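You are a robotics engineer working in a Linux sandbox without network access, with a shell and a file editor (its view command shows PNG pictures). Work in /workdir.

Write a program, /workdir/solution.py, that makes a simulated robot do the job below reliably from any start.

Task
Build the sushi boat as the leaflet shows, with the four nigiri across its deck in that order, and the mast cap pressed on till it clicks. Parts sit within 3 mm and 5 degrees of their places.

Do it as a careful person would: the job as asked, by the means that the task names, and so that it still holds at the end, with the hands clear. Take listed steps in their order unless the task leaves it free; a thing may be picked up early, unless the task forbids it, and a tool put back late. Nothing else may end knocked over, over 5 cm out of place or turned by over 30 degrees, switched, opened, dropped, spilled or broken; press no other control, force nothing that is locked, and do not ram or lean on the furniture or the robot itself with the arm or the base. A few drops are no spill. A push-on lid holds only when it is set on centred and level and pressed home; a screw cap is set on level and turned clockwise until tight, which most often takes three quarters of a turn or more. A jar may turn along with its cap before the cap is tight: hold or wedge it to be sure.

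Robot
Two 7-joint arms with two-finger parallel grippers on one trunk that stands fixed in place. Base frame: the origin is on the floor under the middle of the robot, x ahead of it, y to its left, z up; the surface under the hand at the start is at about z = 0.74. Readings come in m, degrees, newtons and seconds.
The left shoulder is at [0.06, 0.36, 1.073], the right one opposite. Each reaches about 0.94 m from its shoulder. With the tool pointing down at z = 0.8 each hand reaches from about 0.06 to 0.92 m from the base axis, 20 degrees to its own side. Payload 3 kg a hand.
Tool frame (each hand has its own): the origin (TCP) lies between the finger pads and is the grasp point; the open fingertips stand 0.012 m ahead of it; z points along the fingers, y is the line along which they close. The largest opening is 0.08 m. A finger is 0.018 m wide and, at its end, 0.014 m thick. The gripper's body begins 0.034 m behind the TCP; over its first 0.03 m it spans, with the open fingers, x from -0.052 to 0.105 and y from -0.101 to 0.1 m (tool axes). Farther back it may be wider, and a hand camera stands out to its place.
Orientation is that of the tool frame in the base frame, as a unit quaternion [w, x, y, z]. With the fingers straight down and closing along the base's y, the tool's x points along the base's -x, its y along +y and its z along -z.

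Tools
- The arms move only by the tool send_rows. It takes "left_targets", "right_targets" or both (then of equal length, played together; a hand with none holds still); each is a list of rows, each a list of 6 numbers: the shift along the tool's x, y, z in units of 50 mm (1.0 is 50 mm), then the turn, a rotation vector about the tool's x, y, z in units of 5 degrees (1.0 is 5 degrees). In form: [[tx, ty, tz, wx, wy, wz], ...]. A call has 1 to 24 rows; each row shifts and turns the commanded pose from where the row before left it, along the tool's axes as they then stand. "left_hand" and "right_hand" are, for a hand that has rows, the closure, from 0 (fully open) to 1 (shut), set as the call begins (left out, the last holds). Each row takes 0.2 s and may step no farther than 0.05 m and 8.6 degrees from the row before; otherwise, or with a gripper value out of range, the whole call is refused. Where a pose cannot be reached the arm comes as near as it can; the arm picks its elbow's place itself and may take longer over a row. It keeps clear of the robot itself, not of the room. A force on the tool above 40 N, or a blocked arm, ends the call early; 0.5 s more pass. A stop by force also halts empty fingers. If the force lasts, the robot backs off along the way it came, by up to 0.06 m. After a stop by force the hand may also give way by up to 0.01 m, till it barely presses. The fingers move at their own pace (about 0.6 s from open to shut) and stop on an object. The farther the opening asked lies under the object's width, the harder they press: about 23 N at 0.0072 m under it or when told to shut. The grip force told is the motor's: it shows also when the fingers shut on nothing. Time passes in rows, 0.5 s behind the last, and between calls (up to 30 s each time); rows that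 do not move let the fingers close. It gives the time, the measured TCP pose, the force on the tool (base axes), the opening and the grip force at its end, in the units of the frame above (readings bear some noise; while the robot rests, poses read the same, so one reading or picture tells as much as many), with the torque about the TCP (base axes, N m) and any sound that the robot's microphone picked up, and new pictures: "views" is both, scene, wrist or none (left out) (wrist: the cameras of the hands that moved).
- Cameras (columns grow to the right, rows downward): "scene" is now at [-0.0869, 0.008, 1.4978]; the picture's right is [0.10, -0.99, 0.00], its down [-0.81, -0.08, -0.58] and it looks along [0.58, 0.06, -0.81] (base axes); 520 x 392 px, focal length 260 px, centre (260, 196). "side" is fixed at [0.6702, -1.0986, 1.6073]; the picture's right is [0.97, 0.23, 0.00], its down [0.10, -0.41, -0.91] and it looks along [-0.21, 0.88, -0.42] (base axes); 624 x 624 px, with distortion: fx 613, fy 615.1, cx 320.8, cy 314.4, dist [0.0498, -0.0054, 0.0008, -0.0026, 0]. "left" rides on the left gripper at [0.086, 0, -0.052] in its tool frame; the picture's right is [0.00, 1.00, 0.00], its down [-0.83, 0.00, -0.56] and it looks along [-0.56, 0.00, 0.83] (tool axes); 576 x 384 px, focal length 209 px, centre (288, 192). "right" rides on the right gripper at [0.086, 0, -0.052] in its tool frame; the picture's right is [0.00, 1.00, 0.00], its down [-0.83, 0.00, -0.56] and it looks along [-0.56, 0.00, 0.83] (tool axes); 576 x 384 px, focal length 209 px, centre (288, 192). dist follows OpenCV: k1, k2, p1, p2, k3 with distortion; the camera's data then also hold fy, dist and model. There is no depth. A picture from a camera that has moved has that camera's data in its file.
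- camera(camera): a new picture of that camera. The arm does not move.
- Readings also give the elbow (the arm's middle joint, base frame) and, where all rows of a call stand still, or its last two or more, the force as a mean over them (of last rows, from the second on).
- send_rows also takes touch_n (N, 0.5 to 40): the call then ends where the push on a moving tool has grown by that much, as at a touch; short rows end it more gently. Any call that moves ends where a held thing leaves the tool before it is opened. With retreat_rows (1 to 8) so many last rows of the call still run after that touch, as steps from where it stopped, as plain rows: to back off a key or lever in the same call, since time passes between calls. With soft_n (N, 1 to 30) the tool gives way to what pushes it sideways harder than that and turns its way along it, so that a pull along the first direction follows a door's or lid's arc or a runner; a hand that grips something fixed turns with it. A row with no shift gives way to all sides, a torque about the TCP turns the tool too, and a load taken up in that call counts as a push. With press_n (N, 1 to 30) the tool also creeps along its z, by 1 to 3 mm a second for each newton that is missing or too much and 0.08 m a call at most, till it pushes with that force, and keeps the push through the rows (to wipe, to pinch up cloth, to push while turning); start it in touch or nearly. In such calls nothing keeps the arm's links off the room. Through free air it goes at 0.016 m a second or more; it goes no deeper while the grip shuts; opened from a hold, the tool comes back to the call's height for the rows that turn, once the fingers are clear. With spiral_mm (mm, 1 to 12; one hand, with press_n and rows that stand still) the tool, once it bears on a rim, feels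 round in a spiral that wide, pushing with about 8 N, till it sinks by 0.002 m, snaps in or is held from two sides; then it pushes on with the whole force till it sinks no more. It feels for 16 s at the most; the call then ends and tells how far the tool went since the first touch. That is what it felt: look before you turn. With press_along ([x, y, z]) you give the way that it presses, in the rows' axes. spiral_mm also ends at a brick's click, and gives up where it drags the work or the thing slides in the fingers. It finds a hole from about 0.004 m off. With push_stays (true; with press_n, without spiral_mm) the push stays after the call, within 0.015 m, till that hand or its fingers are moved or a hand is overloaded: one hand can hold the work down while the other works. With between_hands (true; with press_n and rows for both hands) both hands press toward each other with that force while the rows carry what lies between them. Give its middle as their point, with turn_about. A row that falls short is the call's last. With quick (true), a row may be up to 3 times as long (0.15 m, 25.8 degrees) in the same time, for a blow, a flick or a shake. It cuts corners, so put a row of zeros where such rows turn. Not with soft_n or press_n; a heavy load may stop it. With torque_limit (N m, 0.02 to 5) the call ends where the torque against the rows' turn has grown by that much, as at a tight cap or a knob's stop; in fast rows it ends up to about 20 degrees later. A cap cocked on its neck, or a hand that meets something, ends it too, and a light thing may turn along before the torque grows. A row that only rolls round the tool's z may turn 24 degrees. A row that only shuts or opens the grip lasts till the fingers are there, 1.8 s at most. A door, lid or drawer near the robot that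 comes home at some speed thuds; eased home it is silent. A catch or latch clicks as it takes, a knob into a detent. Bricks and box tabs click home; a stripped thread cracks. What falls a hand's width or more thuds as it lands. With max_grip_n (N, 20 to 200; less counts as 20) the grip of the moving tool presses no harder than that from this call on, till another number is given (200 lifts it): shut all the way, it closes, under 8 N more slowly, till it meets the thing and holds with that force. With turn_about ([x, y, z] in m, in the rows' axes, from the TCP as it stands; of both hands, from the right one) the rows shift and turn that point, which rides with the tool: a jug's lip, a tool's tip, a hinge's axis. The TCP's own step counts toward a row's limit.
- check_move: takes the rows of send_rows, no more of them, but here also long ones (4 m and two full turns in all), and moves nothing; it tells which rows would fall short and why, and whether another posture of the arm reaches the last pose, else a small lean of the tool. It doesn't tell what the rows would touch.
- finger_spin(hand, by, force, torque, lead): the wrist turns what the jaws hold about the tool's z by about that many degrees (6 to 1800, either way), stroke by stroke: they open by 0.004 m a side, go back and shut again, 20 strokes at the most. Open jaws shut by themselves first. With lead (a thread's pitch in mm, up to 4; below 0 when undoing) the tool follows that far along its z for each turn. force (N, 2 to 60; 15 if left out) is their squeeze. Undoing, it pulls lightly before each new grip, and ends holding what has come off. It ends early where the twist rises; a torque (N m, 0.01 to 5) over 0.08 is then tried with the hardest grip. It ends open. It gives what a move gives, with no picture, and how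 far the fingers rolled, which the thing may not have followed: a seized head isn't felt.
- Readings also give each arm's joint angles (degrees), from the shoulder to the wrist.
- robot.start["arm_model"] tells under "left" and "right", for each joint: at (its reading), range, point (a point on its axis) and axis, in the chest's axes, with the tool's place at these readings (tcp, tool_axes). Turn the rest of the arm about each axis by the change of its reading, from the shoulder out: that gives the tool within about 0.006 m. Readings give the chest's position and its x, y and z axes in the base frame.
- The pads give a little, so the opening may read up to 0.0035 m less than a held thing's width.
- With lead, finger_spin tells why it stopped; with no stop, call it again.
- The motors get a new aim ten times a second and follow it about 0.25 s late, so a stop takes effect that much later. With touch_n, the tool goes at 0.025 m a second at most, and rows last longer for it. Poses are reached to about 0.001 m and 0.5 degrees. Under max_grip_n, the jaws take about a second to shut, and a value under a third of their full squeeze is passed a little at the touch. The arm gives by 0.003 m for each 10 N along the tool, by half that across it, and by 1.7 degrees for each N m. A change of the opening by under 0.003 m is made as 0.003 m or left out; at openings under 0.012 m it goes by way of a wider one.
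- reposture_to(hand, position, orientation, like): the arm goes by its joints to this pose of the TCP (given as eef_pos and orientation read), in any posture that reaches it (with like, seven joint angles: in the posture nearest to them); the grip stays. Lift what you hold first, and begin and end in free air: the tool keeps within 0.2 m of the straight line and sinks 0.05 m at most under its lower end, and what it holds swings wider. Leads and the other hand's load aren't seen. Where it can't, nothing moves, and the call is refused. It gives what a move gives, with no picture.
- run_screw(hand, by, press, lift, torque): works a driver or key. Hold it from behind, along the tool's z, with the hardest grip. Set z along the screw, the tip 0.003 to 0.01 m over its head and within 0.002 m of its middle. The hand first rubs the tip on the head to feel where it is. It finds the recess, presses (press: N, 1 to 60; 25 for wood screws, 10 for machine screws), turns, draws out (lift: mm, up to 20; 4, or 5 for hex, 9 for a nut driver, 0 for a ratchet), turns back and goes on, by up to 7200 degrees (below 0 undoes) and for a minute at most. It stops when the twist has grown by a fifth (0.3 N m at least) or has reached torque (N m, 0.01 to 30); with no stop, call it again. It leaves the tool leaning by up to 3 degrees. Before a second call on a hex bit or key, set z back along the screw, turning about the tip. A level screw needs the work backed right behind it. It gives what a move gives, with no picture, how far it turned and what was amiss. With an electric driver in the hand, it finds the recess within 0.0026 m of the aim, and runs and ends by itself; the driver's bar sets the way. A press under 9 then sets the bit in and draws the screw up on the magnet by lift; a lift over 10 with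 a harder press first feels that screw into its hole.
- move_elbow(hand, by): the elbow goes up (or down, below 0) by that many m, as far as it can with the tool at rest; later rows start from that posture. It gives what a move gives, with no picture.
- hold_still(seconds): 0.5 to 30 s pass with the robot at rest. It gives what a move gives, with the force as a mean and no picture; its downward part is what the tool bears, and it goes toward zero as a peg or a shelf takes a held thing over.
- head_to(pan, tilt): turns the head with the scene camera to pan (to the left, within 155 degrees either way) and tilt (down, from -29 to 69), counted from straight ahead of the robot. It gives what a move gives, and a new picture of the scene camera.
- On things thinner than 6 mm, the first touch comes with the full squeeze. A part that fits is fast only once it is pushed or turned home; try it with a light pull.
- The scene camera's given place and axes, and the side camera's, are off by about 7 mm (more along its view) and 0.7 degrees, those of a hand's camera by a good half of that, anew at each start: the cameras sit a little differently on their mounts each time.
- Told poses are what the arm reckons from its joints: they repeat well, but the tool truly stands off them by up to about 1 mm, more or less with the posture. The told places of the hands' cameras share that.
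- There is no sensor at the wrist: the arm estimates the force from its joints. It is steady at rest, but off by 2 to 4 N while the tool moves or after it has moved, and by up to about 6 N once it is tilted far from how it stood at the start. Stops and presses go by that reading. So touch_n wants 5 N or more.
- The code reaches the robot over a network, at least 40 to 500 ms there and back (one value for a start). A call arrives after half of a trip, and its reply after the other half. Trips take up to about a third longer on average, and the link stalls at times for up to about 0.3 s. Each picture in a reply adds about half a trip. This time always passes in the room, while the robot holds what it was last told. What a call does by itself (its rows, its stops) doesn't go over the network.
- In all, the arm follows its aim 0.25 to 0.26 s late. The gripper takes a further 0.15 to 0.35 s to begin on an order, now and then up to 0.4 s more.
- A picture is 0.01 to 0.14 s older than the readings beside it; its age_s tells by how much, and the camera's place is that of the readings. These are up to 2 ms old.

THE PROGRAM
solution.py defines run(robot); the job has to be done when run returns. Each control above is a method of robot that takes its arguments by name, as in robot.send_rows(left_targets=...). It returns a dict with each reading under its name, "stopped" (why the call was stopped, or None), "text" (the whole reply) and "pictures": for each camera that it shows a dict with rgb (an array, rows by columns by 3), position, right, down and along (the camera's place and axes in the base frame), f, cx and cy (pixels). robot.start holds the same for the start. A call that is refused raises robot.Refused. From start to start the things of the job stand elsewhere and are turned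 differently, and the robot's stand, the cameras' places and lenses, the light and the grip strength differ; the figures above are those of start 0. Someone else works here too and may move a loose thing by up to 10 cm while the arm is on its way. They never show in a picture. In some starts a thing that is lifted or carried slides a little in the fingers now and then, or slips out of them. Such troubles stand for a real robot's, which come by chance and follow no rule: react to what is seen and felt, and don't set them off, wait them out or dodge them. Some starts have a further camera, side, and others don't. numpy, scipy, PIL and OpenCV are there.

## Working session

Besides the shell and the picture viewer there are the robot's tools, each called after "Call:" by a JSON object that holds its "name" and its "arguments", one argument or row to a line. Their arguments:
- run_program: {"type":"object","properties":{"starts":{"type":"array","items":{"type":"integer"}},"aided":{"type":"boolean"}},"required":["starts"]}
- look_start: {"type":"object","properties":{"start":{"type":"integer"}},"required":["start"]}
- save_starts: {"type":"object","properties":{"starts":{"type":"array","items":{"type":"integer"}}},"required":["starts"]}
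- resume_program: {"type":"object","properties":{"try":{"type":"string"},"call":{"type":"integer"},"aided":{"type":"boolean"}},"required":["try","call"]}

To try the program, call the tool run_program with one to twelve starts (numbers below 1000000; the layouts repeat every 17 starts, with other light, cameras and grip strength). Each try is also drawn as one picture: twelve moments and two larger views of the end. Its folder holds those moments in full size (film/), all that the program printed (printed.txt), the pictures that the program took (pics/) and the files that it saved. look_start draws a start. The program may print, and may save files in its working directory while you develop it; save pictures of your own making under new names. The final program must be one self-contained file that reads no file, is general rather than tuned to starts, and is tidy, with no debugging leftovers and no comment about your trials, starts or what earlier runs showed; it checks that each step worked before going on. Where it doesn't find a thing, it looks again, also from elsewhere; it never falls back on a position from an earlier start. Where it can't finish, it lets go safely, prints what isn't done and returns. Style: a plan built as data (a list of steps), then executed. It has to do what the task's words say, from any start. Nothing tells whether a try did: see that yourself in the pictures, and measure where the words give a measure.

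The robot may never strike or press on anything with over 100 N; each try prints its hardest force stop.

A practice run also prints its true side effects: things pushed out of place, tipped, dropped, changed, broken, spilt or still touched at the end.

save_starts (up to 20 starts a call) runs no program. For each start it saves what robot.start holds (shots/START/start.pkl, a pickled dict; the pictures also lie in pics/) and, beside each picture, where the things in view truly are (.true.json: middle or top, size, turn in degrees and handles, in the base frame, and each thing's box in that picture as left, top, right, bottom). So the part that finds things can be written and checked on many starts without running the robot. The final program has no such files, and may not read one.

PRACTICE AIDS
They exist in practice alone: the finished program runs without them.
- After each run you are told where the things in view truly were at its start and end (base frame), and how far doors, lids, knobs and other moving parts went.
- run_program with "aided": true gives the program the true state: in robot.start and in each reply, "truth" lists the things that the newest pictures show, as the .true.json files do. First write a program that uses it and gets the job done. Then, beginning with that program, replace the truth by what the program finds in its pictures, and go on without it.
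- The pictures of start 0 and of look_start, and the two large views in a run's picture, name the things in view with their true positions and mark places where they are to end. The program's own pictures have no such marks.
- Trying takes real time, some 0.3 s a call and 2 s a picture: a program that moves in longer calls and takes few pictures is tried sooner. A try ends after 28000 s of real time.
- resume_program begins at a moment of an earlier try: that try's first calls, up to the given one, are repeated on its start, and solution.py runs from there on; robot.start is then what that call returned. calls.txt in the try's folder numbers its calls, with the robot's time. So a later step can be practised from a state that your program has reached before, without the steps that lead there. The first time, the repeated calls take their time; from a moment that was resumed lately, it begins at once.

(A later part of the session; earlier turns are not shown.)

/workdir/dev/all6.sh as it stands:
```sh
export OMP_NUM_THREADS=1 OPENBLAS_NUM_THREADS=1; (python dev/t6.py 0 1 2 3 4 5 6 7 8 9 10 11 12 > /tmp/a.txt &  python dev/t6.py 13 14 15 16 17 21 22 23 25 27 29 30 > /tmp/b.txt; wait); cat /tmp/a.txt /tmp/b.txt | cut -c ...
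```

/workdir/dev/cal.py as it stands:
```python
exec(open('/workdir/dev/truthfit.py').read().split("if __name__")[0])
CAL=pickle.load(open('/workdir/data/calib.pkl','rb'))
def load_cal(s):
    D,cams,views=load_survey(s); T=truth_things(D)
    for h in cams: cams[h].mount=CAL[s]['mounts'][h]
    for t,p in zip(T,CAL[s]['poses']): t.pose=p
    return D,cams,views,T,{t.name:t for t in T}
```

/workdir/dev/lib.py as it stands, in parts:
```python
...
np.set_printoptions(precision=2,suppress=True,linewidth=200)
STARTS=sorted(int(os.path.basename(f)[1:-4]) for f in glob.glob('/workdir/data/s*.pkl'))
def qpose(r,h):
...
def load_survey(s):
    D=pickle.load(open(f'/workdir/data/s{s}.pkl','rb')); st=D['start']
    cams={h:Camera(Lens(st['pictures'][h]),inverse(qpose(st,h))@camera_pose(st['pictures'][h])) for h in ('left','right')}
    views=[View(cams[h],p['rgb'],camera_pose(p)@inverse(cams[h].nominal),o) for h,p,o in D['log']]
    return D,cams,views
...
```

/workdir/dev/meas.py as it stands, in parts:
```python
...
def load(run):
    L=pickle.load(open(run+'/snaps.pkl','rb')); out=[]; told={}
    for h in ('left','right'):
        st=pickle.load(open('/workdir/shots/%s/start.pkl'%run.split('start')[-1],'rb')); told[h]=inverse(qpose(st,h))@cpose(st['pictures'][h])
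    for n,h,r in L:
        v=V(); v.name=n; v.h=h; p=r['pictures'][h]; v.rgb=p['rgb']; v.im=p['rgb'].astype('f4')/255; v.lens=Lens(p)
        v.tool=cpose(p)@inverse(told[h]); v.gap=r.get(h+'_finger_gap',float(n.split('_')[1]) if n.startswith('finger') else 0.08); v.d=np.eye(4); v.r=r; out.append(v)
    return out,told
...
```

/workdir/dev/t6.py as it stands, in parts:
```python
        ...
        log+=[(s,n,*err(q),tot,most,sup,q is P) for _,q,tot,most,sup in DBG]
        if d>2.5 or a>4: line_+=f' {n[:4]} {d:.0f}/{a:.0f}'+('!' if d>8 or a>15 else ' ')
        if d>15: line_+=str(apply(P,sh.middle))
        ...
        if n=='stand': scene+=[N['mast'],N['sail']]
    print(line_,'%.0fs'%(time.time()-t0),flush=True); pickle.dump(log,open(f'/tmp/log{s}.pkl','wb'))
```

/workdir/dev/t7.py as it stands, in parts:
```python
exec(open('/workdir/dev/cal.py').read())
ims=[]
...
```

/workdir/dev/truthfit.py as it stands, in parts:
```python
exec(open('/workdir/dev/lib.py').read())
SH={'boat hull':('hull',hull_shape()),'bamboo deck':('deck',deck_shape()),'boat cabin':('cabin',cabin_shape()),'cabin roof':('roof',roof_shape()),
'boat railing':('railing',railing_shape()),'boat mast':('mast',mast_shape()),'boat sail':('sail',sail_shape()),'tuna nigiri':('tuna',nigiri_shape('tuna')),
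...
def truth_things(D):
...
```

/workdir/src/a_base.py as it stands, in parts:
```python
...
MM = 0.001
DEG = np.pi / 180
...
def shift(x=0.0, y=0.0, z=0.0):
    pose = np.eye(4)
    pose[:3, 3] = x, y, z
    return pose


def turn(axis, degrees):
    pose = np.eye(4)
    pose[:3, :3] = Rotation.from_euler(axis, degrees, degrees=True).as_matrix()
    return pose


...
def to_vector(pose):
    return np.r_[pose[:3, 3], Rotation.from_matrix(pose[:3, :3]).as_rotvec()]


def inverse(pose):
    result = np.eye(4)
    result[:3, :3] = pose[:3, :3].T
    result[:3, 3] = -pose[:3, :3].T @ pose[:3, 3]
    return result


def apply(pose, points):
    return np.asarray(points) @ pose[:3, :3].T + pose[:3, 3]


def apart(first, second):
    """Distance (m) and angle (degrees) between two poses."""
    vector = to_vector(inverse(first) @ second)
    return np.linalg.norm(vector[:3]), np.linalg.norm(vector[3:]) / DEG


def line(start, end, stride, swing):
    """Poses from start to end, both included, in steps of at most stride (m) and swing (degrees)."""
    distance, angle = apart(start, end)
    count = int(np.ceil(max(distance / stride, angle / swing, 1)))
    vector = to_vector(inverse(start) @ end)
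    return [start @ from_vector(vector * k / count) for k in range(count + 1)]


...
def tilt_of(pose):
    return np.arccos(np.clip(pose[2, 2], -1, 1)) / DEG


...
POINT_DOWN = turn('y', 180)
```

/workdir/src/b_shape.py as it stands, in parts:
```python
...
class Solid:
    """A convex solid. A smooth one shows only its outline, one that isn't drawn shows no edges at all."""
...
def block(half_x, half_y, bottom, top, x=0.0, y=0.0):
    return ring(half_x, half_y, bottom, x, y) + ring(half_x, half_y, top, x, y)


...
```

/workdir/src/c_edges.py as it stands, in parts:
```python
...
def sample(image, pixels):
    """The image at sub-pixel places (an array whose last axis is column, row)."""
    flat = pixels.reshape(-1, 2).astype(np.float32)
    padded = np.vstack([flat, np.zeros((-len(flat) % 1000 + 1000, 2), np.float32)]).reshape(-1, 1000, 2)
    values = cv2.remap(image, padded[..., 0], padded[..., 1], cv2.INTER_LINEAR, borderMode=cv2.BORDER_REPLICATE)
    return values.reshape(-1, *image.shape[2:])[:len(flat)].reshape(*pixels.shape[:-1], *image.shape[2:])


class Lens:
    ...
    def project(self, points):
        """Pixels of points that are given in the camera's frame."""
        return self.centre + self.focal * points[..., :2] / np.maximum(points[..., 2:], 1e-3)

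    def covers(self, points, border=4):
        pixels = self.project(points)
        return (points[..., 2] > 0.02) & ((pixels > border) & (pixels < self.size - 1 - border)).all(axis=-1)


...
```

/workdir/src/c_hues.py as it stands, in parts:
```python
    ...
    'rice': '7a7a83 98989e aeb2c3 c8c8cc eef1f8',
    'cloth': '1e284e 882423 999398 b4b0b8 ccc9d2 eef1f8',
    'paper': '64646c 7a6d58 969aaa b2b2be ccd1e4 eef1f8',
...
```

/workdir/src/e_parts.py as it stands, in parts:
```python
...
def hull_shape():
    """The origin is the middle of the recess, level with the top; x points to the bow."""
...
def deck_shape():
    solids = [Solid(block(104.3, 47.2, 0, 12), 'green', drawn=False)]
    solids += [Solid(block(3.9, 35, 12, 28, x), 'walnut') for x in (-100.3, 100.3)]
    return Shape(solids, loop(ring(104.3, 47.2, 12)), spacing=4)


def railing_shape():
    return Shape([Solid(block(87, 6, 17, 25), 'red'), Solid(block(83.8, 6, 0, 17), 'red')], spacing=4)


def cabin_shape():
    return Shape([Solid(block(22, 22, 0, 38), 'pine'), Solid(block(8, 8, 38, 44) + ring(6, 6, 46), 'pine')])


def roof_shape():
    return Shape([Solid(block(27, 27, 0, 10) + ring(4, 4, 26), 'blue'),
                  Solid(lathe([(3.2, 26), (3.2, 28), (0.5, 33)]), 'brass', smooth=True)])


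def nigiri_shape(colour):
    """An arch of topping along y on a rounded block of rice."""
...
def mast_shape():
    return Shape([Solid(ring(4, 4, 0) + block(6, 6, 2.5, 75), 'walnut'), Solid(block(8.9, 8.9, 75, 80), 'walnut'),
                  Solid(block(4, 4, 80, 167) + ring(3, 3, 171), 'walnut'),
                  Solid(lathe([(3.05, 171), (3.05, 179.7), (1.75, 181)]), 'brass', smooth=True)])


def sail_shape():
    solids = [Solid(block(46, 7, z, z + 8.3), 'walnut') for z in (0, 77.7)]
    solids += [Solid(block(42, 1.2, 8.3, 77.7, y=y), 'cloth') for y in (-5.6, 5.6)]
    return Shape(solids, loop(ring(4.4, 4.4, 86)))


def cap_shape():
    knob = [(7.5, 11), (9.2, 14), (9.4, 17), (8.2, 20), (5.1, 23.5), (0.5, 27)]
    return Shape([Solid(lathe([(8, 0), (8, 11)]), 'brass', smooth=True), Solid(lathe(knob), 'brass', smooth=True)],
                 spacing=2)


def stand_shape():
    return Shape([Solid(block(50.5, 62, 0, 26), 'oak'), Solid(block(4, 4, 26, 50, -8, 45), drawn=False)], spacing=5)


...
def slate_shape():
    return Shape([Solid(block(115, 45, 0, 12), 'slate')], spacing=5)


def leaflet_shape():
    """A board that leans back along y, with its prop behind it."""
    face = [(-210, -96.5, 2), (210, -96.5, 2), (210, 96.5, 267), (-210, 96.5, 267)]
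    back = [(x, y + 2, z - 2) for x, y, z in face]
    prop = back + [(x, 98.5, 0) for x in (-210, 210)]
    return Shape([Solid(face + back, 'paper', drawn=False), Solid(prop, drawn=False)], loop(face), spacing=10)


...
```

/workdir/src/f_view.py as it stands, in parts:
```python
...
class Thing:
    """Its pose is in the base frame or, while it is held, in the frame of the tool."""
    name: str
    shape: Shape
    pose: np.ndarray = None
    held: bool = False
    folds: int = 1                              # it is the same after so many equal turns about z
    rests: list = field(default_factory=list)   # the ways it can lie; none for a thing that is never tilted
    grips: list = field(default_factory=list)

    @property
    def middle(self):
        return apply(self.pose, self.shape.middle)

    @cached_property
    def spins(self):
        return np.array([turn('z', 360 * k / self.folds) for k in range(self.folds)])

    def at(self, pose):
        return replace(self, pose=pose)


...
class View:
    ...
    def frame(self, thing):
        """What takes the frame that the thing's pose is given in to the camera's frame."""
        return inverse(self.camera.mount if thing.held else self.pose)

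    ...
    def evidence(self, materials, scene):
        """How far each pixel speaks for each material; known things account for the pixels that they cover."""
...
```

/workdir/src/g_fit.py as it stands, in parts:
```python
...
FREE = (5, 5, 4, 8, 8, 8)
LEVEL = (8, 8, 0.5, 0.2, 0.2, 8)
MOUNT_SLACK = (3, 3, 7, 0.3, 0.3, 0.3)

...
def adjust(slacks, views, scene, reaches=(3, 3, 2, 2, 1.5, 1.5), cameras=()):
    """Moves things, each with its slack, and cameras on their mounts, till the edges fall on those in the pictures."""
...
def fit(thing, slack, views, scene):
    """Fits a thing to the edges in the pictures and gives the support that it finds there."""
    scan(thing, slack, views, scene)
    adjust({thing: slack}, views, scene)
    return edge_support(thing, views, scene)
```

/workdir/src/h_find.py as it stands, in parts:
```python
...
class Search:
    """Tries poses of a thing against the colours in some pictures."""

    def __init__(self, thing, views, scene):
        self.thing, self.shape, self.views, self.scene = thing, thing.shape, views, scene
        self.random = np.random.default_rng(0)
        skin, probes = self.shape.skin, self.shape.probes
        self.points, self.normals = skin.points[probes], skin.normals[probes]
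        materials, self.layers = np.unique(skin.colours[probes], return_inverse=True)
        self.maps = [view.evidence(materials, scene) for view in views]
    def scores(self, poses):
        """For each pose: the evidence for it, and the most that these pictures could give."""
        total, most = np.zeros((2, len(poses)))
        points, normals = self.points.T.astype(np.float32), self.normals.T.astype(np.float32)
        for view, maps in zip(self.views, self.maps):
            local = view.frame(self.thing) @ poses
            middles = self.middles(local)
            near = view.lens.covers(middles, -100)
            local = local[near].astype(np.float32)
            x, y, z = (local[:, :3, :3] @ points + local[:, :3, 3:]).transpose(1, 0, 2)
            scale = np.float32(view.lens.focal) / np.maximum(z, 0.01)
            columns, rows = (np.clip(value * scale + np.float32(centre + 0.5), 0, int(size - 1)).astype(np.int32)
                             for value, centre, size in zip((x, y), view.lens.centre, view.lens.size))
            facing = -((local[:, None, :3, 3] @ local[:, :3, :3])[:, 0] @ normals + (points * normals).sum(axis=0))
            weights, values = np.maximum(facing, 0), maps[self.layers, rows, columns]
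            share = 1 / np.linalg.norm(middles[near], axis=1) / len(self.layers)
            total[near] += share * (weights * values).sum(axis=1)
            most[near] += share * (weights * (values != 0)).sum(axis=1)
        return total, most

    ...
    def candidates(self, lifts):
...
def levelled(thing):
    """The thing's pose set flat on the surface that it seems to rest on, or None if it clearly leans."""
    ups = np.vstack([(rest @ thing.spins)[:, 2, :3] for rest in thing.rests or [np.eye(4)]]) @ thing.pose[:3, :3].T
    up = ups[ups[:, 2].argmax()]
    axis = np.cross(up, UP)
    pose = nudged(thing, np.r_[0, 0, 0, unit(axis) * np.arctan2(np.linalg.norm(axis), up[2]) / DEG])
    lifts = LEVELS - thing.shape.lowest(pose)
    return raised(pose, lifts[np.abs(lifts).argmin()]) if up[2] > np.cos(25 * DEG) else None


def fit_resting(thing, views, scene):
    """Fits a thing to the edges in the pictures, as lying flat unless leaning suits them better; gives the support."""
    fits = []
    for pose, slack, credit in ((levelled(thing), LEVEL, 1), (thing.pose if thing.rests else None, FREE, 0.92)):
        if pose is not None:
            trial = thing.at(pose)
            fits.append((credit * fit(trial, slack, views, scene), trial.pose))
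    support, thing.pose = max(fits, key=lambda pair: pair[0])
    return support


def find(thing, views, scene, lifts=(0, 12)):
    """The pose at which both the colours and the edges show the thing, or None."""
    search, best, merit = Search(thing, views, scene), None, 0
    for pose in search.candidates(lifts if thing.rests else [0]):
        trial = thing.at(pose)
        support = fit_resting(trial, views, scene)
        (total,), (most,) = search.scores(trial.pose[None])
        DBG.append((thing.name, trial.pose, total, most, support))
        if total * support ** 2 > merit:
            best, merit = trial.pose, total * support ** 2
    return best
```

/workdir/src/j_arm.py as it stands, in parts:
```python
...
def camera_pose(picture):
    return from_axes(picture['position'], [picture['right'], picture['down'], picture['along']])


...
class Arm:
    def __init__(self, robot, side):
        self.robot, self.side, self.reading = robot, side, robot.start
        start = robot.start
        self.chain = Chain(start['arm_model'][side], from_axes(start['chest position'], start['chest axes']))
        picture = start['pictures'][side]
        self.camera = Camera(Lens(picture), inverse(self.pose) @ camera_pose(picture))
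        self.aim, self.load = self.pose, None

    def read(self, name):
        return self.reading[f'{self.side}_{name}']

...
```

View /workdir/v/d.png

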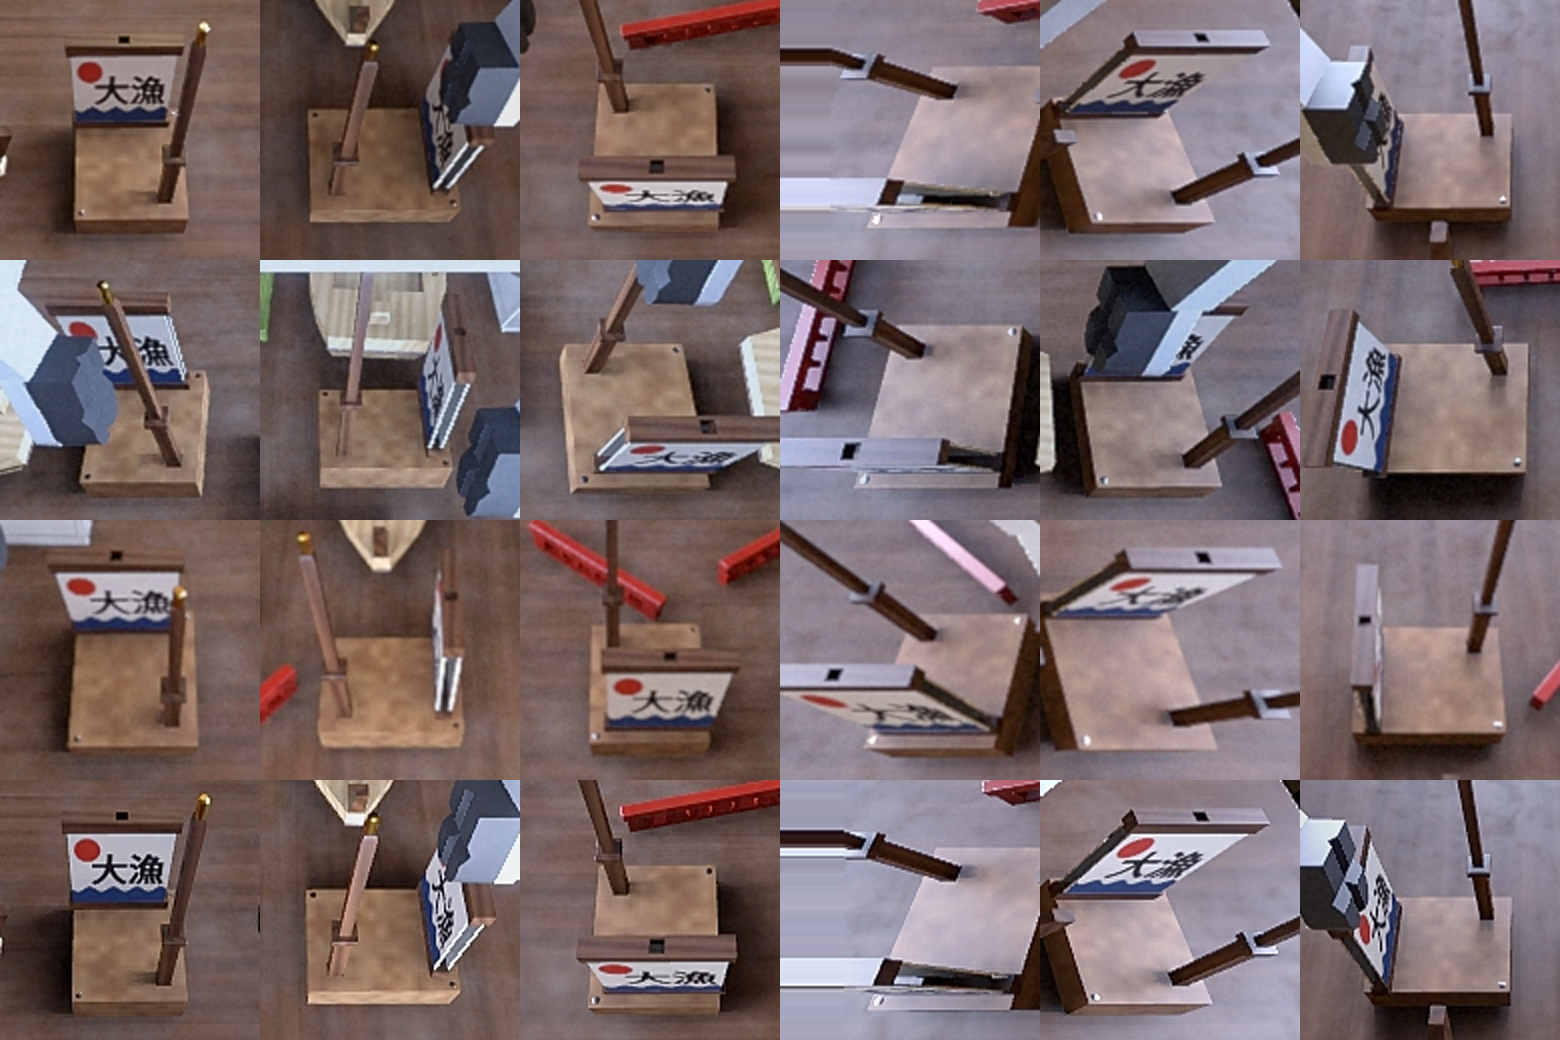

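```bash
cd /workdir && python - <<'EOF'
import re
p='src/e_parts.py'; s=open(p).read()
s=s.replace("""    solids += [Solid(block(42, 1.2, 8.3, 77.7, y=y), 'cloth') for y in (-5.6, 5.6)]
""","""    solids += [Solid(block(42, 6.8, 8.3, 21), 'blue'), Solid(block(42, 6.8, 21, 77.7), 'cloth')]
""")
s=re.sub(r"def joined\(.*?\n\n\n","",s,flags=re.S)
open(p,'w').write(s)
p='src/c_hues.py'; s=open(p).read()
s=s.replace("'cloth': '1e284e 882423 999398 b4b0b8 ccc9d2 eef1f8'","'cloth': '882423 999398 b4b0b8 ccc9d2 eef1f8'")
open(p,'w').write(s)
p='src/f_view.py'; s=open(p).read()
s=s.replace("""    held: bool = False
    folds: int = 1                              # it is the same after so many equal turns about z
    rests: list = field(default_factory=list)   # the ways it can lie; none for a thing that is never tilted
    grips: list = field(default_factory=list)
""","""    held: bool = False
    folds: int = 1      # it is the same after so many equal turns about z
    rests: tuple = ()   # the ways it can lie; none for a thing that is never tilted
    grips: tuple = ()
    soft: bool = False
""")
open(p,'w').write(s)
p='src/h_find.py'; s=open(p).read()
i=s.index('def find(')
s=s[:i]+'''def find(thing, views, scene, lifts=(0,)):
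    """The pose at which both the colours and the edges show the thing, or None; lifts are heights (mm) to try."""
    search, best, merit = Search(thing, views, scene), None, 0
    for pose in [*search.candidates(lifts), *([] if thing.pose is None else [thing.pose])]:
        trial = thing.at(pose)
        support = fit_resting(trial, views, scene)
        (total,), (most,) = search.scores(trial.pose[None])
        DBG.append((thing.name, trial.pose, total, most, support))
        if support > 0.36 and total > 0.1 * most and total * support ** 2 > merit:
            best, merit = trial.pose, total * support ** 2
    return best
'''
open(p,'w').write(s)
EOF
cat > src/k_kit.py <<'EOF'


# ---------------------------------------------------------------- the kit

NIGIRI = ('tuna', 'omelette', 'prawn', 'mackerel')
SAIL_ON_STAND = shift(-8 * MM, 45 * MM, 26 * MM)
MAST_IN_STAND = shift(30 * MM, -40 * MM, 4 * MM)


@dataclass(eq=False)
class Grip:
    """The tool's pose in the frame of a thing, and the thing's width between the fingers."""
    pose: np.ndarray
    width: float
    cost: float = 0


def grips(point, width, pitches=(0,), yaw=0, cost=0, short=0):
    """Grips from above on a point (mm), leaning about the line of closing and stopping short of it by so many mm."""
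    above = shift(*np.multiply(point, MM)) @ turn('z', yaw)
    return [Grip(above @ turn('y', pitch) @ POINT_DOWN @ shift(z=-short * MM), width * MM, cost) for pitch in pitches]


def make_things():
    upright, on_end, on_side = np.eye(4), turn('y', 90), turn('x', 90)
    leans = (0, -15, 15, -30, 30)
    things = [
        Thing('hull', hull_shape()),
        Thing('leaflet', leaflet_shape()),
        Thing('slate', slate_shape(), folds=2),
        Thing('stand', stand_shape()),
        Thing('deck', deck_shape(), folds=2, rests=[upright],
              grips=grips((100.3, 0, 26), 7.8, yaw=90) + grips((100.3, 0, 26), 7.8, yaw=-90)),
        Thing('cabin', cabin_shape(), folds=4, rests=[upright], grips=grips((0, 0, 27), 44, leans)),
        Thing('roof', roof_shape(), folds=4, rests=[upright],
              grips=grips((0, 0, 13.3), 54) + grips((0, 0, 15.5), 54, (-15, 15), cost=3)),
        Thing('mast', mast_shape(), folds=4, grips=grips((0, 0, 158), 8, leans[:3])),
        Thing('sail', sail_shape(), folds=2, grips=grips((0, 0, 83), 14, leans[:3])),
        Thing('cap', cap_shape(), folds=72, rests=[turn('y', 85), upright],
              grips=grips((0, 0, 14), 18.4, (90, 75, 60, 45, 30, 0), short=4.5) + grips((0, 0, 14), 18.4, (105,), short=5.5)),
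    ]
    railing = [grip for x, z, cost in ((0, 22, 0), (0, 28, 1), (-35, 24, 2), (35, 24, 2))
               for grip in grips((x, 0, z), 12, leans, cost=cost)]
    things += [Thing(name, railing_shape(), folds=2, rests=[upright], grips=railing) for name in ('railing', 'other railing')]
    ends = [grip for pitch in (0, -10, 10, -20, 20, -30, 30, -43, 43, -55, 55, -68, 68, -90, 90)
            for grip in grips((0, 0, 13.5), 59.6, [pitch], short=4)]
    things += [Thing(name, nigiri_shape(name), folds=2, rests=[upright, on_end], grips=ends, soft=True) for name in NIGIRI]
    return {thing.name: thing for thing in things}
EOF
cat > dev/t8.py <<'EOF'
exec(open('/workdir/dev/cal.py').read())
def symerr(t,P,n):
    best=min(np.linalg.norm(to_vector(inverse(t.pose)@P@turn('z',360*k/n))[3:])/DEG for k in range(n))
    return np.linalg.norm(apply(P,t.shape.middle)-t.middle)/MM,best
DBG=[]
for s in (map(int,sys.argv[1:]) if sys.argv[1:] else STARTS):
    _,ccal,_,T,N=load_cal(s); D,cams,views=load_survey(s); t0=time.time(); line_=f'{s:2d}'; log=[]
    for h in cams:
        p=D['start']['pictures'][h]; views.append(View(cams[h],p['rgb'],camera_pose(p)@inverse(cams[h].nominal),0.08))
    K=make_things(); known=lambda:[t for t in K.values() if t.pose is not None]
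    def loc(n,lifts=(0,)):
        DBG.clear(); K[n].pose=find(K[n],views,known(),lifts)
        tr=[t for t in T if t.name[:5]==n.replace('other ','')[:5]]
        for _,q,tot,most,sup in DBG: log.append((s,n,min(symerr(t,q,K[n].folds)[0] for t in tr),tot,most,sup,q is K[n].pose))
    loc('hull')
    adjust({K['hull']:LEVEL},views,known(),(14,12,12,10,10,8,8,6,6,4,4,3,3,2),list(cams.values()))
    big=['slate','deck','railing','other railing','roof','cabin']
    for n in ['leaflet']+big: loc(n)
    adjust({K[n]:LEVEL for n in ['hull']+big if K[n].pose is not None},views,known(),(8,8,6,6,5,5,4,4,3,3,2,2,1.5,1.5),list(cams.values()))
    loc('sail',[26])
    if K['sail'].pose is not None:
        tr=[K['stand'].at(K['sail'].pose@sp@inverse(SAIL_ON_STAND)) for sp in K['sail'].spins]
        sup=[fit(t,LEVEL,views,known()) for t in tr]; K['stand'].pose=tr[np.argmax(sup)].pose; line_+=' st %.2f/%.2f'%(max(sup),min(sup))
        K['mast'].pose=K['stand'].pose@MAST_IN_STAND; K['sail'].pose=K['stand'].pose@SAIL_ON_STAND
    for n in NIGIRI+('cap',): loc(n,(0,12))
    for n,th in K.items():
        if th.pose is None: line_+=' '+n+' NONE!'; continue
        t=min((t for t in T if t.name[:5]==n.replace('other ','')[:5]),key=lambda t:np.linalg.norm(t.middle-th.middle))
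        d,a=symerr(t,th.pose,th.folds)
        if t.tilt and n!='cap': a=abs(tilt_of(th.pose)-t.tilt)
        if d>2.5 or a>4: line_+=f' {n[:4]} {d:.0f}/{a:.0f}'+('!' if d>8 or a>15 else ' ')
    line_+=' cams '+' '.join('%.1f/%.2f'%(apart(cams[h].mount,ccal[h].mount)[0]/MM,apart(cams[h].mount,ccal[h].mount)[1]) for h in cams)
    print(line_,'%.0fs'%(time.time()-t0),flush=True); pickle.dump(log,open(f'/tmp/log{s}.pkl','wb'))
    pickle.dump(dict(poses={n:t.pose for n,t in K.items()},mounts={h:c.mount for h,c in cams.items()}),open(f'/workdir/data/found{s}.pk','wb'))
EOF
sed 's/t6/t8/g' dev/all6.sh > dev/all8.sh; bash dev/all8.sh
```

```text
 0 st 0.80/0.11 cams 0.7/0.01 0.6/0.02 27s
 1 st 0.80/0.15 cams 0.1/0.01 0.2/0.03 25s
 2 st 0.81/0.14 hull 3/0  leaf 4/1  slat 3/0  stan 3/0  deck 3/0  cabi 3/0  roof 3/0  mast 3/2  sail 3/0  cap 3/2  rail 3/0  othe 3/0  tuna 3/0  omel 3/0  praw 3/0  mack 3/0  cams 2.8/0.04 3.1/0.04 26s
 3 st 0.79/0.16 cap NONE! tuna 0/5  cams 0.4/0.04 0.4/0.03 23s
 4 st 0.74/0.11 cams 1.0/0.04 1.5/0.06 24s
 5 st 0.81/0.08 leaf 7/0  cap 0/5  cams 0.2/0.01 0.4/0.03 26s
 6 stand NONE! mast NONE! sail NONE! cap NONE! cams 0.1/0.01 0.2/0.02 25s
 7 st 0.83/0.12 cap NONE! cams 0.5/0.01 0.3/0.03 24s
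 8 stand NONE! mast NONE! sail NONE! cams 0.5/0.02 0.3/0.08 23s
 9 stand NONE! mast NONE! sail NONE! cap NONE! cams 0.6/0.03 0.6/0.02 22s
10 st 0.75/0.11 cams 0.3/0.01 0.4/0.03 24s
11 stand NONE! mast NONE! sail NONE! cap 3/164! othe 1/5  mackerel NONE! cams 0.2/0.02 0.1/0.02 21s
12 leaf 9/0! stand NONE! mast NONE! sail NONE! cap NONE! cams 0.6/0.01 0.5/0.03 22s
13 st 0.77/0.12 rail 1/5  othe 4/34! omel 3/9  cams 0.8/0.03 0.9/0.03 24s
14 st 0.85/0.19 mack 6/11  cams 0.5/0.03 0.9/0.04 25s
15 st 0.82/0.20 cap NONE! cams 0.5/0.04 0.6/0.02 25s
16 st 0.73/0.08 leaf 6/0  cap NONE! cams 0.6/0.01 0.3/0.03 23s
17 st 0.84/0.10 omel 3/0  cams 0.7/0.02 0.8/0.01 23s
21 st 0.76/0.13 leaf 3/0  cams 0.3/0.01 0.3/0.01 27s
22 st 0.81/0.10 leaf 3/0  cap NONE! cams 0.1/0.02 0.2/0.02 28s
23 st 0.78/0.18 leaf 4/0  cap 1/4  omel 3/1  cams 1.0/0.03 0.9/0.02 26s
25 st 0.70/0.09 cap NONE! cams 0.7/0.02 0.7/0.05 23s
27 st 0.78/0.16 cams 0.5/0.02 0.6/0.01 25s
29 st 0.75/0.09 leaf 6/0  cap NONE! cams 0.4/0.03 0.3/0.01 24s
30 stand NONE! mast NONE! sail NONE! omel 2/7  cams 0.1/0.02 0.3/0.03 21s
```

```bash
cd /workdir && cat > /tmp/l.py <<'EOF'
import pickle,glob,sys,numpy as np
L=[r for f in glob.glob('/tmp/log*.pkl') for r in pickle.load(open(f,'rb'))]
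for n in sorted({r[1] for r in L}):
    T=[r for r in L if r[1]==n and r[2]<5]; F=[r for r in L if r[1]==n and r[2]>25]
    best={}
    for r in T:
        if r[0] not in best or r[5]>best[r[0]][5]: best[r[0]]=r
    T=list(best.values())
    print(n,len(T),'true ratio',np.round(sorted(r[3]/r[4] for r in T)[:5],2),'sup',np.round(sorted(r[5] for r in T)[:5],2),'| false',[(round(r[3]/max(r[4],1e-9),2),round(r[5],2),round(r[4],1)) for r in sorted([r for r in F if r[3]>0],key=lambda r:-r[5])[:4]])
EOF
python /tmp/l.py | sed 's/np.float64//g'; python - <<'EOF'
exec(open('/workdir/dev/cal.py').read())
F=pickle.load(open('/workdir/data/found2.pk','rb')); D,c,v,T,N=load_cal(2); T0={t.name:t for t in truth_things(D)}
for n in ('hull','cabin','deck'): print(n,F['poses'][n][:3,3]/MM,N[n].pose[:3,3]/MM,T0[n].pose[:3,3]/MM)
for h in c: print(to_vector(inverse(c[h].nominal)@c[h].mount)/FIT_UNITS,to_vector(inverse(c[h].nominal)@F['mounts'][h])/FIT_UNITS)
EOF
```

```text
cabin 25 true ratio [0.57 0.58 0.61 0.62 0.63] sup [0.59 0.61 0.64 0.65 0.66] | false [((1.0), (1.0), (0.0)), ((0.03), (0.31), (0.1)), ((0.02), (0.29), (0.1)), ((0.53), (0.29), (0.1))]
cap 25 true ratio [0.23 0.39 0.39 0.43 0.48] sup [0.21 0.3  0.3  0.31 0.33] | false [((0.59), (0.13), (0.4))]
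deck 25 true ratio [0.67 0.7  0.71 0.73 0.74] sup [0.77 0.78 0.78 0.79 0.79] | false [((0.39), (0.31), (1.4)), ((0.64), (0.28), (2.6)), ((0.53), (0.27), (1.9)), ((0.56), (0.27), (1.9))]
hull 22 true ratio [0.6  0.6  0.66 0.66 0.67] sup [0.38 0.4  0.43 0.43 0.45] | false [((0.6), (0.59), (4.9)), ((0.63), (0.5), (5.0)), ((0.51), (0.47), (4.8)), ((0.6), (0.47), (5.1))]
leaflet 21 true ratio [0.5  0.53 0.54 0.56 0.58] sup [0.78 0.79 0.8  0.81 0.82] | false [((0.72), (0.45), (0.5)), ((0.55), (0.43), (1.0)), ((0.58), (0.43), (1.0)), ((0.68), (0.42), (1.4))]
mackerel 24 true ratio [0.06 0.15 0.15 0.26 0.39] sup [0.58 0.59 0.59 0.6  0.6 ] | false [((0.47), (0.37), (0.0)), ((0.2), (0.31), (0.1)), ((0.53), (0.28), (0.1)), ((0.13), (0.27), (0.0))]
omelette 25 true ratio [0.17 0.21 0.25 0.3  0.31] sup [0.5  0.55 0.56 0.57 0.59] | false [((0.05), (0.74), (1.4)), ((0.56), (0.4), (0.1)), ((0.51), (0.4), (0.0)), ((0.75), (0.37), (0.1))]
other railing 25 true ratio [0.21 0.29 0.32 0.33 0.43] sup [0.5  0.63 0.66 0.69 0.7 ] | false [((0.4), (0.66), (1.2)), ((0.54), (0.64), (1.2)), ((0.26), (0.63), (1.3)), ((0.35), (0.63), (1.4))]
prawn 25 true ratio [0.19 0.29 0.32 0.33 0.37] sup [0.46 0.57 0.62 0.64 0.64] | false [((0.74), (0.43), (0.0)), ((0.19), (0.31), (0.1)), ((0.58), (0.31), (0.0)), ((0.53), (0.29), (0.0))]
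railing 25 true ratio [0.33 0.33 0.38 0.39 0.45] sup [0.72 0.74 0.74 0.74 0.74] | false [((0.66), (0.7), (1.7)), ((0.64), (0.66), (1.3)), ((0.7), (0.65), (1.5)), ((0.31), (0.64), (1.3))]
roof 25 true ratio [0.52 0.54 0.56 0.68 0.7 ] sup [0.52 0.55 0.57 0.57 0.58] | false [((0.06), (0.1), (0.5)), ((0.16), (0.09), (1.2)), ((0.59), (0.05), (0.8))]
sail 19 true ratio [0.17 0.18 0.2  0.22 0.23] sup [0.45 0.47 0.48 0.48 0.5 ] | false [((0.42), (0.37), (0.1)), ((0.21), (0.31), (0.0)), ((0.47), (0.31), (0.0)), ((0.78), (0.3), (0.0))]
slate 25 true ratio [0.52 0.53 0.55 0.57 0.59] sup [0.56 0.58 0.61 0.61 0.62] | false [((0.51), (0.5), (3.0)), ((0.33), (0.48), (2.9)), ((0.64), (0.45), (2.7)), ((0.57), (0.42), (2.5))]
tuna 25 true ratio [0.49 0.55 0.55 0.58 0.6 ] sup [0.52 0.52 0.53 0.55 0.57] | false [((0.73), (0.36), (0.1)), ((0.62), (0.35), (0.1)), ((0.61), (0.32), (0.1)), ((0.18), (0.31), (0.1))]
hull [604.98  71.18 788.94] [604.98  71.33 791.96] [605.  70. 792.]
cabin [570.52 302.67 737.05] [570.49 302.69 740.01] [571. 301. 740.]
deck [458.07 -64.66 736.44] [458.02 -64.39 739.52] [458. -65. 740.]
[-0.09  0.37 -2.73 -0.07  0.33 -0.08] [-0.01 -0.48 -0.11 -0.04  0.32 -0.08]
[-3.48  1.67 -5.08  0.16  0.22 -0.14] [-3.13  0.75 -2.18  0.17  0.19 -0.12]
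```

```bash
cd /workdir && python - <<'EOF'
import pickle,glob
zs=set()
for f in glob.glob('data/s*.pkl'):
    D=pickle.load(open(f,'rb')); zs.add(tuple(round(t['centre'][2],3) for t in D['truth'] if t['name']=='boat cabin')+(round(D['start']['chest position'][2],3),))
print(zs)
p='src/h_find.py'; s=open(p).read()
s=s.replace("total[near] += share * (weights * values).sum(axis=1)","total[near] += share * (weights * (values + 0.2 * (values != 0))).sum(axis=1)")
s=s.replace("if support > 0.36 and total > 0.1 * most and total * support ** 2 > merit:","if most > 0.15 and total > 0.15 * most and support > thing.sharpness and total * support ** 2 > merit:")
s=s.replace('''    """The thing's pose set flat on the surface that it seems to rest on, or None if it clearly leans."""''','''    """The thing's pose set flat on the surface that it seems to rest on."""''')
s=s.replace(" if up[2] > np.cos(25 * DEG) else None\n","\n")
s=s.replace('''    for pose, slack, credit in ((levelled(thing), LEVEL, 1), (thing.pose if thing.rests else None, FREE, 0.92)):
        if pose is not None:
            trial = thing.at(pose)
            fits.append((credit * fit(trial, slack, views, scene), trial.pose))
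''','''    for pose, slack, credit in [(levelled(thing), LEVEL, 1), (thing.pose, FREE, 0.92)][:2 if thing.rests else 1]:
        trial = thing.at(pose)
        fits.append((credit * fit(trial, slack, views, scene), trial.pose))
''')
open(p,'w').write(s)
p='src/f_view.py'; s=open(p).read()
s=s.replace("""    soft: bool = False
""","""    soft: bool = False
    sharpness: float = 0.33  # the least share of its edges that show in a picture
""")
open(p,'w').write(s)
p='src/k_kit.py'; s=open(p).read()
s=s.replace("rests=[turn('y', 85), upright],","rests=[turn('y', 85), upright], sharpness=0.17,")
open(p,'w').write(s)
p='src/g_fit.py'; s=open(p).read()
s=s.replace("MOUNT_SLACK =","FLAT = (8, 8, 0.002, 0.002, 0.002, 8)\nMOUNT_SLACK =")
open(p,'w').write(s)
p='dev/t8.py'; s=open(p).read()
s=s.replace("adjust({K['hull']:LEVEL}","K['hull'].pose=levelled(K['hull']); adjust({K['hull']:FLAT}")
s=s.replace("    adjust({K[n]:LEVEL for n","    for n in big: K[n].pose=levelled(K[n])\n    adjust({K[n]:FLAT for n")
open(p,'w').write(s)
EOF
bash dev/all8.sh
```

```text
{(0.763, 1.073)}
 0 st 0.80/0.11 cams 0.2/0.02 0.1/0.01 25s
 1 st 0.80/0.15 leaf 4/0  cap 3/160! cams 0.3/0.04 0.2/0.03 24s
 2 st 0.81/0.15 cams 0.1/0.03 0.8/0.10 24s
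 3 st 0.79/0.16 tuna 1/5  cams 0.3/0.03 0.3/0.06 23s
 4 st 0.70/0.18 cams 0.6/0.05 1.1/0.16 26s
 5 st 0.80/0.08 leaf 7/0  cap 0/6  cams 0.1/0.02 0.2/0.03 25s
 6 stand NONE! mast NONE! sail NONE! cams 0.3/0.04 0.4/0.06 22s
 7 st 0.83/0.12 cams 0.3/0.02 0.9/0.13 23s
 8 stand NONE! mast NONE! sail NONE! cams 0.0/0.02 0.6/0.09 23s
 9 st 0.75/0.07 mast 0/4  omel 0/4  cams 0.6/0.07 0.2/0.02 22s
10 st 0.75/0.11 cams 0.3/0.04 0.5/0.06 23s
11 st 0.85/0.10 cams 0.2/0.01 0.1/0.02 23s
12 leaf 8/0  stand NONE! mast NONE! sail NONE! cams 0.2/0.03 0.2/0.03 20s
13 st 0.77/0.12 cap 0/7  cams 0.2/0.04 0.2/0.03 25s
14 st 0.85/0.18 leaf 9/0! cams 0.3/0.02 0.5/0.09 24s
15 st 0.82/0.21 cap 0/6  mack 1/5  cams 0.3/0.04 0.4/0.04 24s
16 st 0.72/0.08 leaf 6/0  cams 0.2/0.04 0.3/0.02 23s
17 st 0.84/0.10 cams 0.3/0.03 0.1/0.01 21s
21 st 0.74/0.10 leaf 65/0! mackerel NONE! cams 0.1/0.01 0.1/0.01 25s
22 st 0.80/0.10 cams 0.3/0.03 0.7/0.08 25s
23 st 0.78/0.14 cap 5/163! cams 0.3/0.04 0.1/0.01 23sTraceback (most recent call last):
  File "/workdir/dev/t8.py", line 19, in <module>
    for n in big: K[n].pose=levelled(K[n])
                            ~~~~~~~~^^^^^^
  File "/workdir/src/h_find.py", line 118, in levelled
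    ups = np.vstack([(rest @ thing.spins)[:, 2, :3] for rest in thing.rests or [np.eye(4)]]) @ thing.pose[:3, :3].T
                                                                                               ~~~~~~~~~~^^^^^^^^
TypeError: 'NoneType' object is not subscriptable
```

```bash
cd /workdir && cat > /tmp/l2.py <<'EOF'
import pickle,sys,numpy as np
for a in sys.argv[1:]:
    s,n=a.split(':')
    print(a,[tuple(float(round(x,2)) for x in r[2:6]) for r in pickle.load(open(f'/tmp/log{s}.pkl','rb')) if r[1]==n])
EOF
python /tmp/l2.py 6:sail 8:sail 12:sail 0:sail 21:leaflet 21:mackerel
cat > dev/t9.py <<'EOF'
exec(open('/workdir/dev/cal.py').read())
DBG=[]; ims=[]
for a in sys.argv[1:]:
    s,n,mat=a.split(':'); D,cams,views,T,N=load_cal(int(s)); row=[];row2=[]
    sc=[t for t in T if t.name in('hull','leaflet','slate','deck','railing','railing2','roof','cabin') and t.name!=n]
    S=Search(N[n],views,sc); print(a,S.scores(N[n].pose[None]),np.bincount(S.layers))
    vs=[v for v in views if v.lens.covers(apply(v.frame(N[n]),N[n].middle)[None])[0]][-8:]
    for v in vs:
        c=v.lens.project(apply(v.frame(N[n]),N[n].middle)); c=(round(c[0])+.5,round(c[1])+.5)
        m=v.evidence([mat],sc)[0]
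        row.append(cv2.resize(cv2.getRectSubPix(np.ascontiguousarray(v.rgb[...,::-1]),(96,96),c),None,fx=2,fy=2))
        row2.append(cv2.resize(cv2.getRectSubPix(np.dstack([(m*127+128).astype('u1')]*3),(96,96),c),None,fx=2,fy=2))
    while len(row)<8: row.append(row[0]*0); row2.append(row[0]*0)
    ims+=[np.hstack(row),np.hstack(row2)]
cv2.imwrite('v/d.png',np.vstack(ims))
EOF
python dev/t9.py 6:sail:cloth 8:sail:cloth 21:mackerel:mackerel
```

```text
6:sail [(485.18, 0.12, 0.27, 0.22), (455.84, 0.09, 0.29, 0.22), (384.66, 0.09, 0.32, 0.19), (303.29, 0.08, 0.21, 0.22)]
8:sail [(165.41, 0.18, 0.37, 0.18), (376.43, 0.15, 0.35, 0.22), (179.54, 0.07, 0.21, 0.2)]
12:sail []
0:sail [(695.54, 0.86, 1.2, 0.21), (0.18, 0.66, 1.33, 0.56), (50.65, 0.35, 2.33, 0.21), (54.13, 0.25, 2.34, 0.22)]
21:leaflet [(65.05, 1.21, 1.95, 0.67), (12.01, 1.02, 1.62, 0.2), (94.41, 1.16, 1.3, 0.39), (64.71, 1.04, 1.36, 0.39)]
21:mackerel [(551.72, 1.17, 1.69, 0.28), (541.11, 1.34, 1.76, 0.32), (541.19, 1.34, 1.76, 0.32), (548.97, 0.73, 1.6, 0.27)]
6:sail:cloth (array([0.06]), array([1.03])) [ 34 206]
8:sail:cloth (array([0.2]), array([0.98])) [ 34 206]
21:mackerel:mackerel (array([0.7]), array([1.99])) [134 106]
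```

View /workdir/v/d.png

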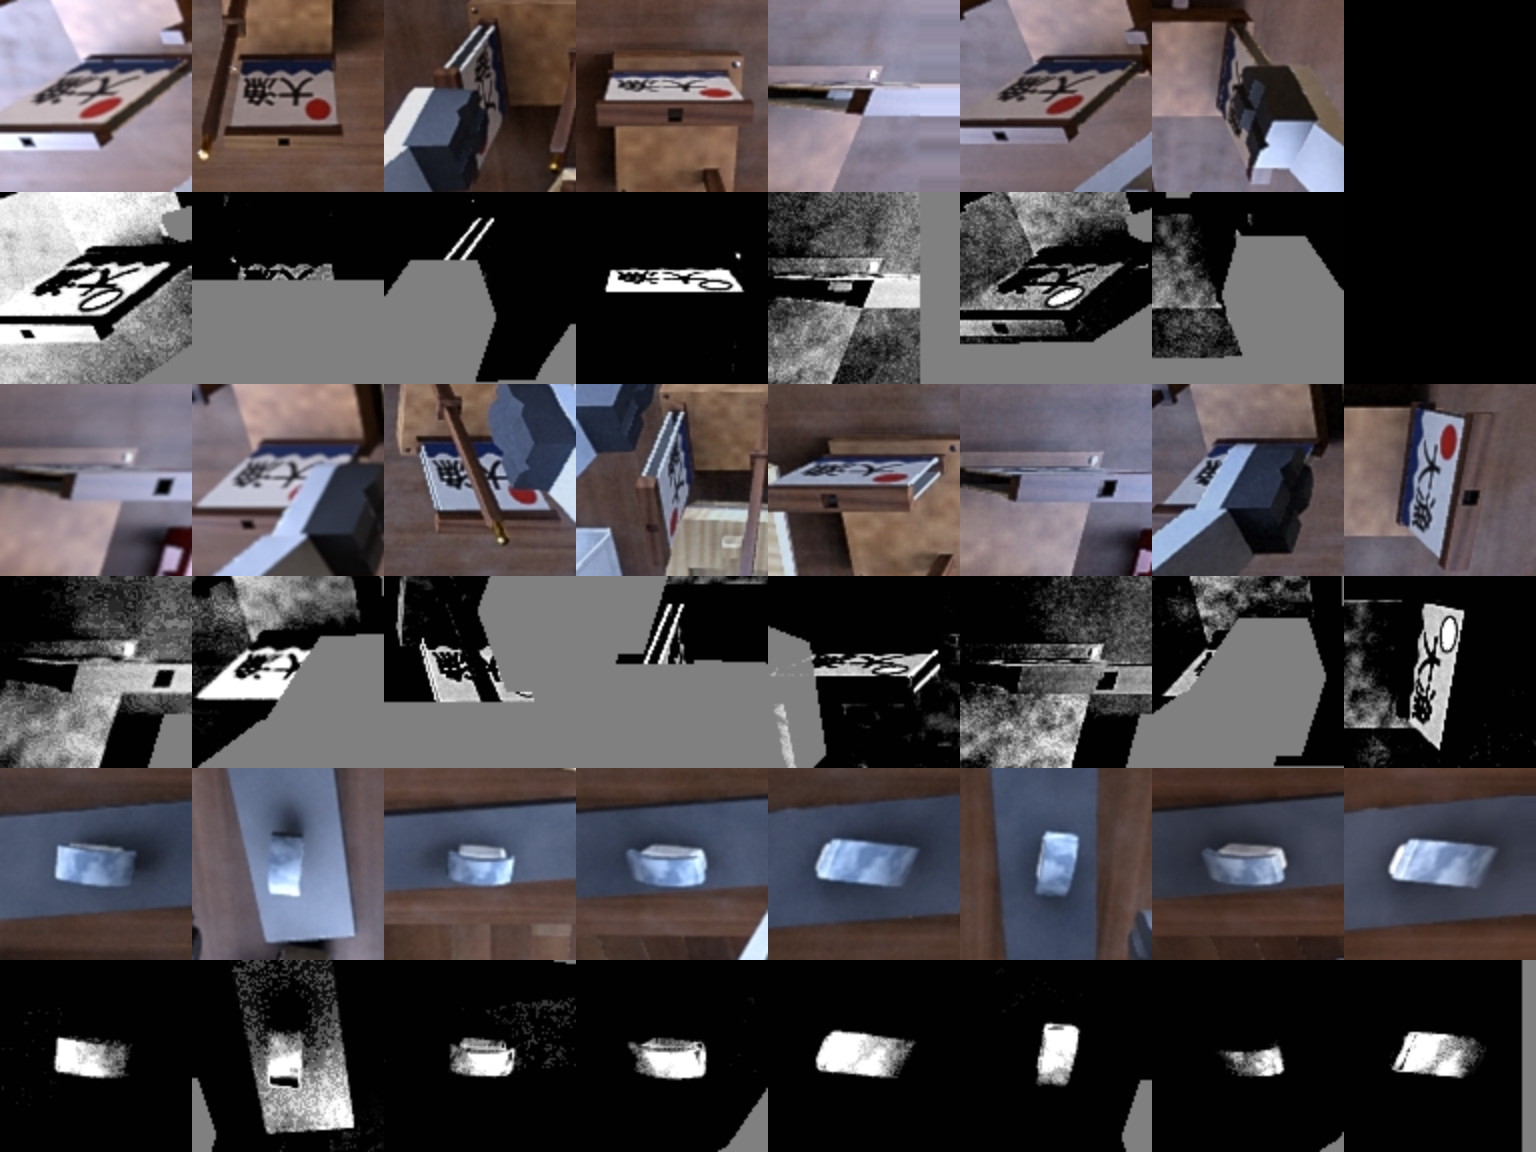

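```bash
cd /workdir && python - <<'EOF'
exec(open('/workdir/dev/cal.py').read())
D,cams,views,T,N=load_cal(8); ims=[]
for v,y in ((views[-1],None),(views[6],None),(views[8],None)):
    P=v.frame(N['sail'])@N['sail'].pose; y=0.0068*np.sign(inverse(P)[1,3])
    X,Z=np.meshgrid(np.arange(-50,50,0.25),np.arange(90,0,-0.25))
    px=v.lens.project(apply(P,np.stack([X*MM,X*0+y,Z*MM],-1))); im=np.ascontiguousarray((sample(v.image,px)[...,::-1]**0.7*255).astype('u1'))
    for k in range(0,400,40): cv2.line(im,(k,0),(k,360),(0,255,0),1); cv2.line(im,(0,k),(400,k),(0,255,0),1)
    print(y); ims.append(im)
cv2.imwrite('v/d.png',np.hstack(ims))
EOF
```

```text
-0.0068
-0.0068
0.0068
```

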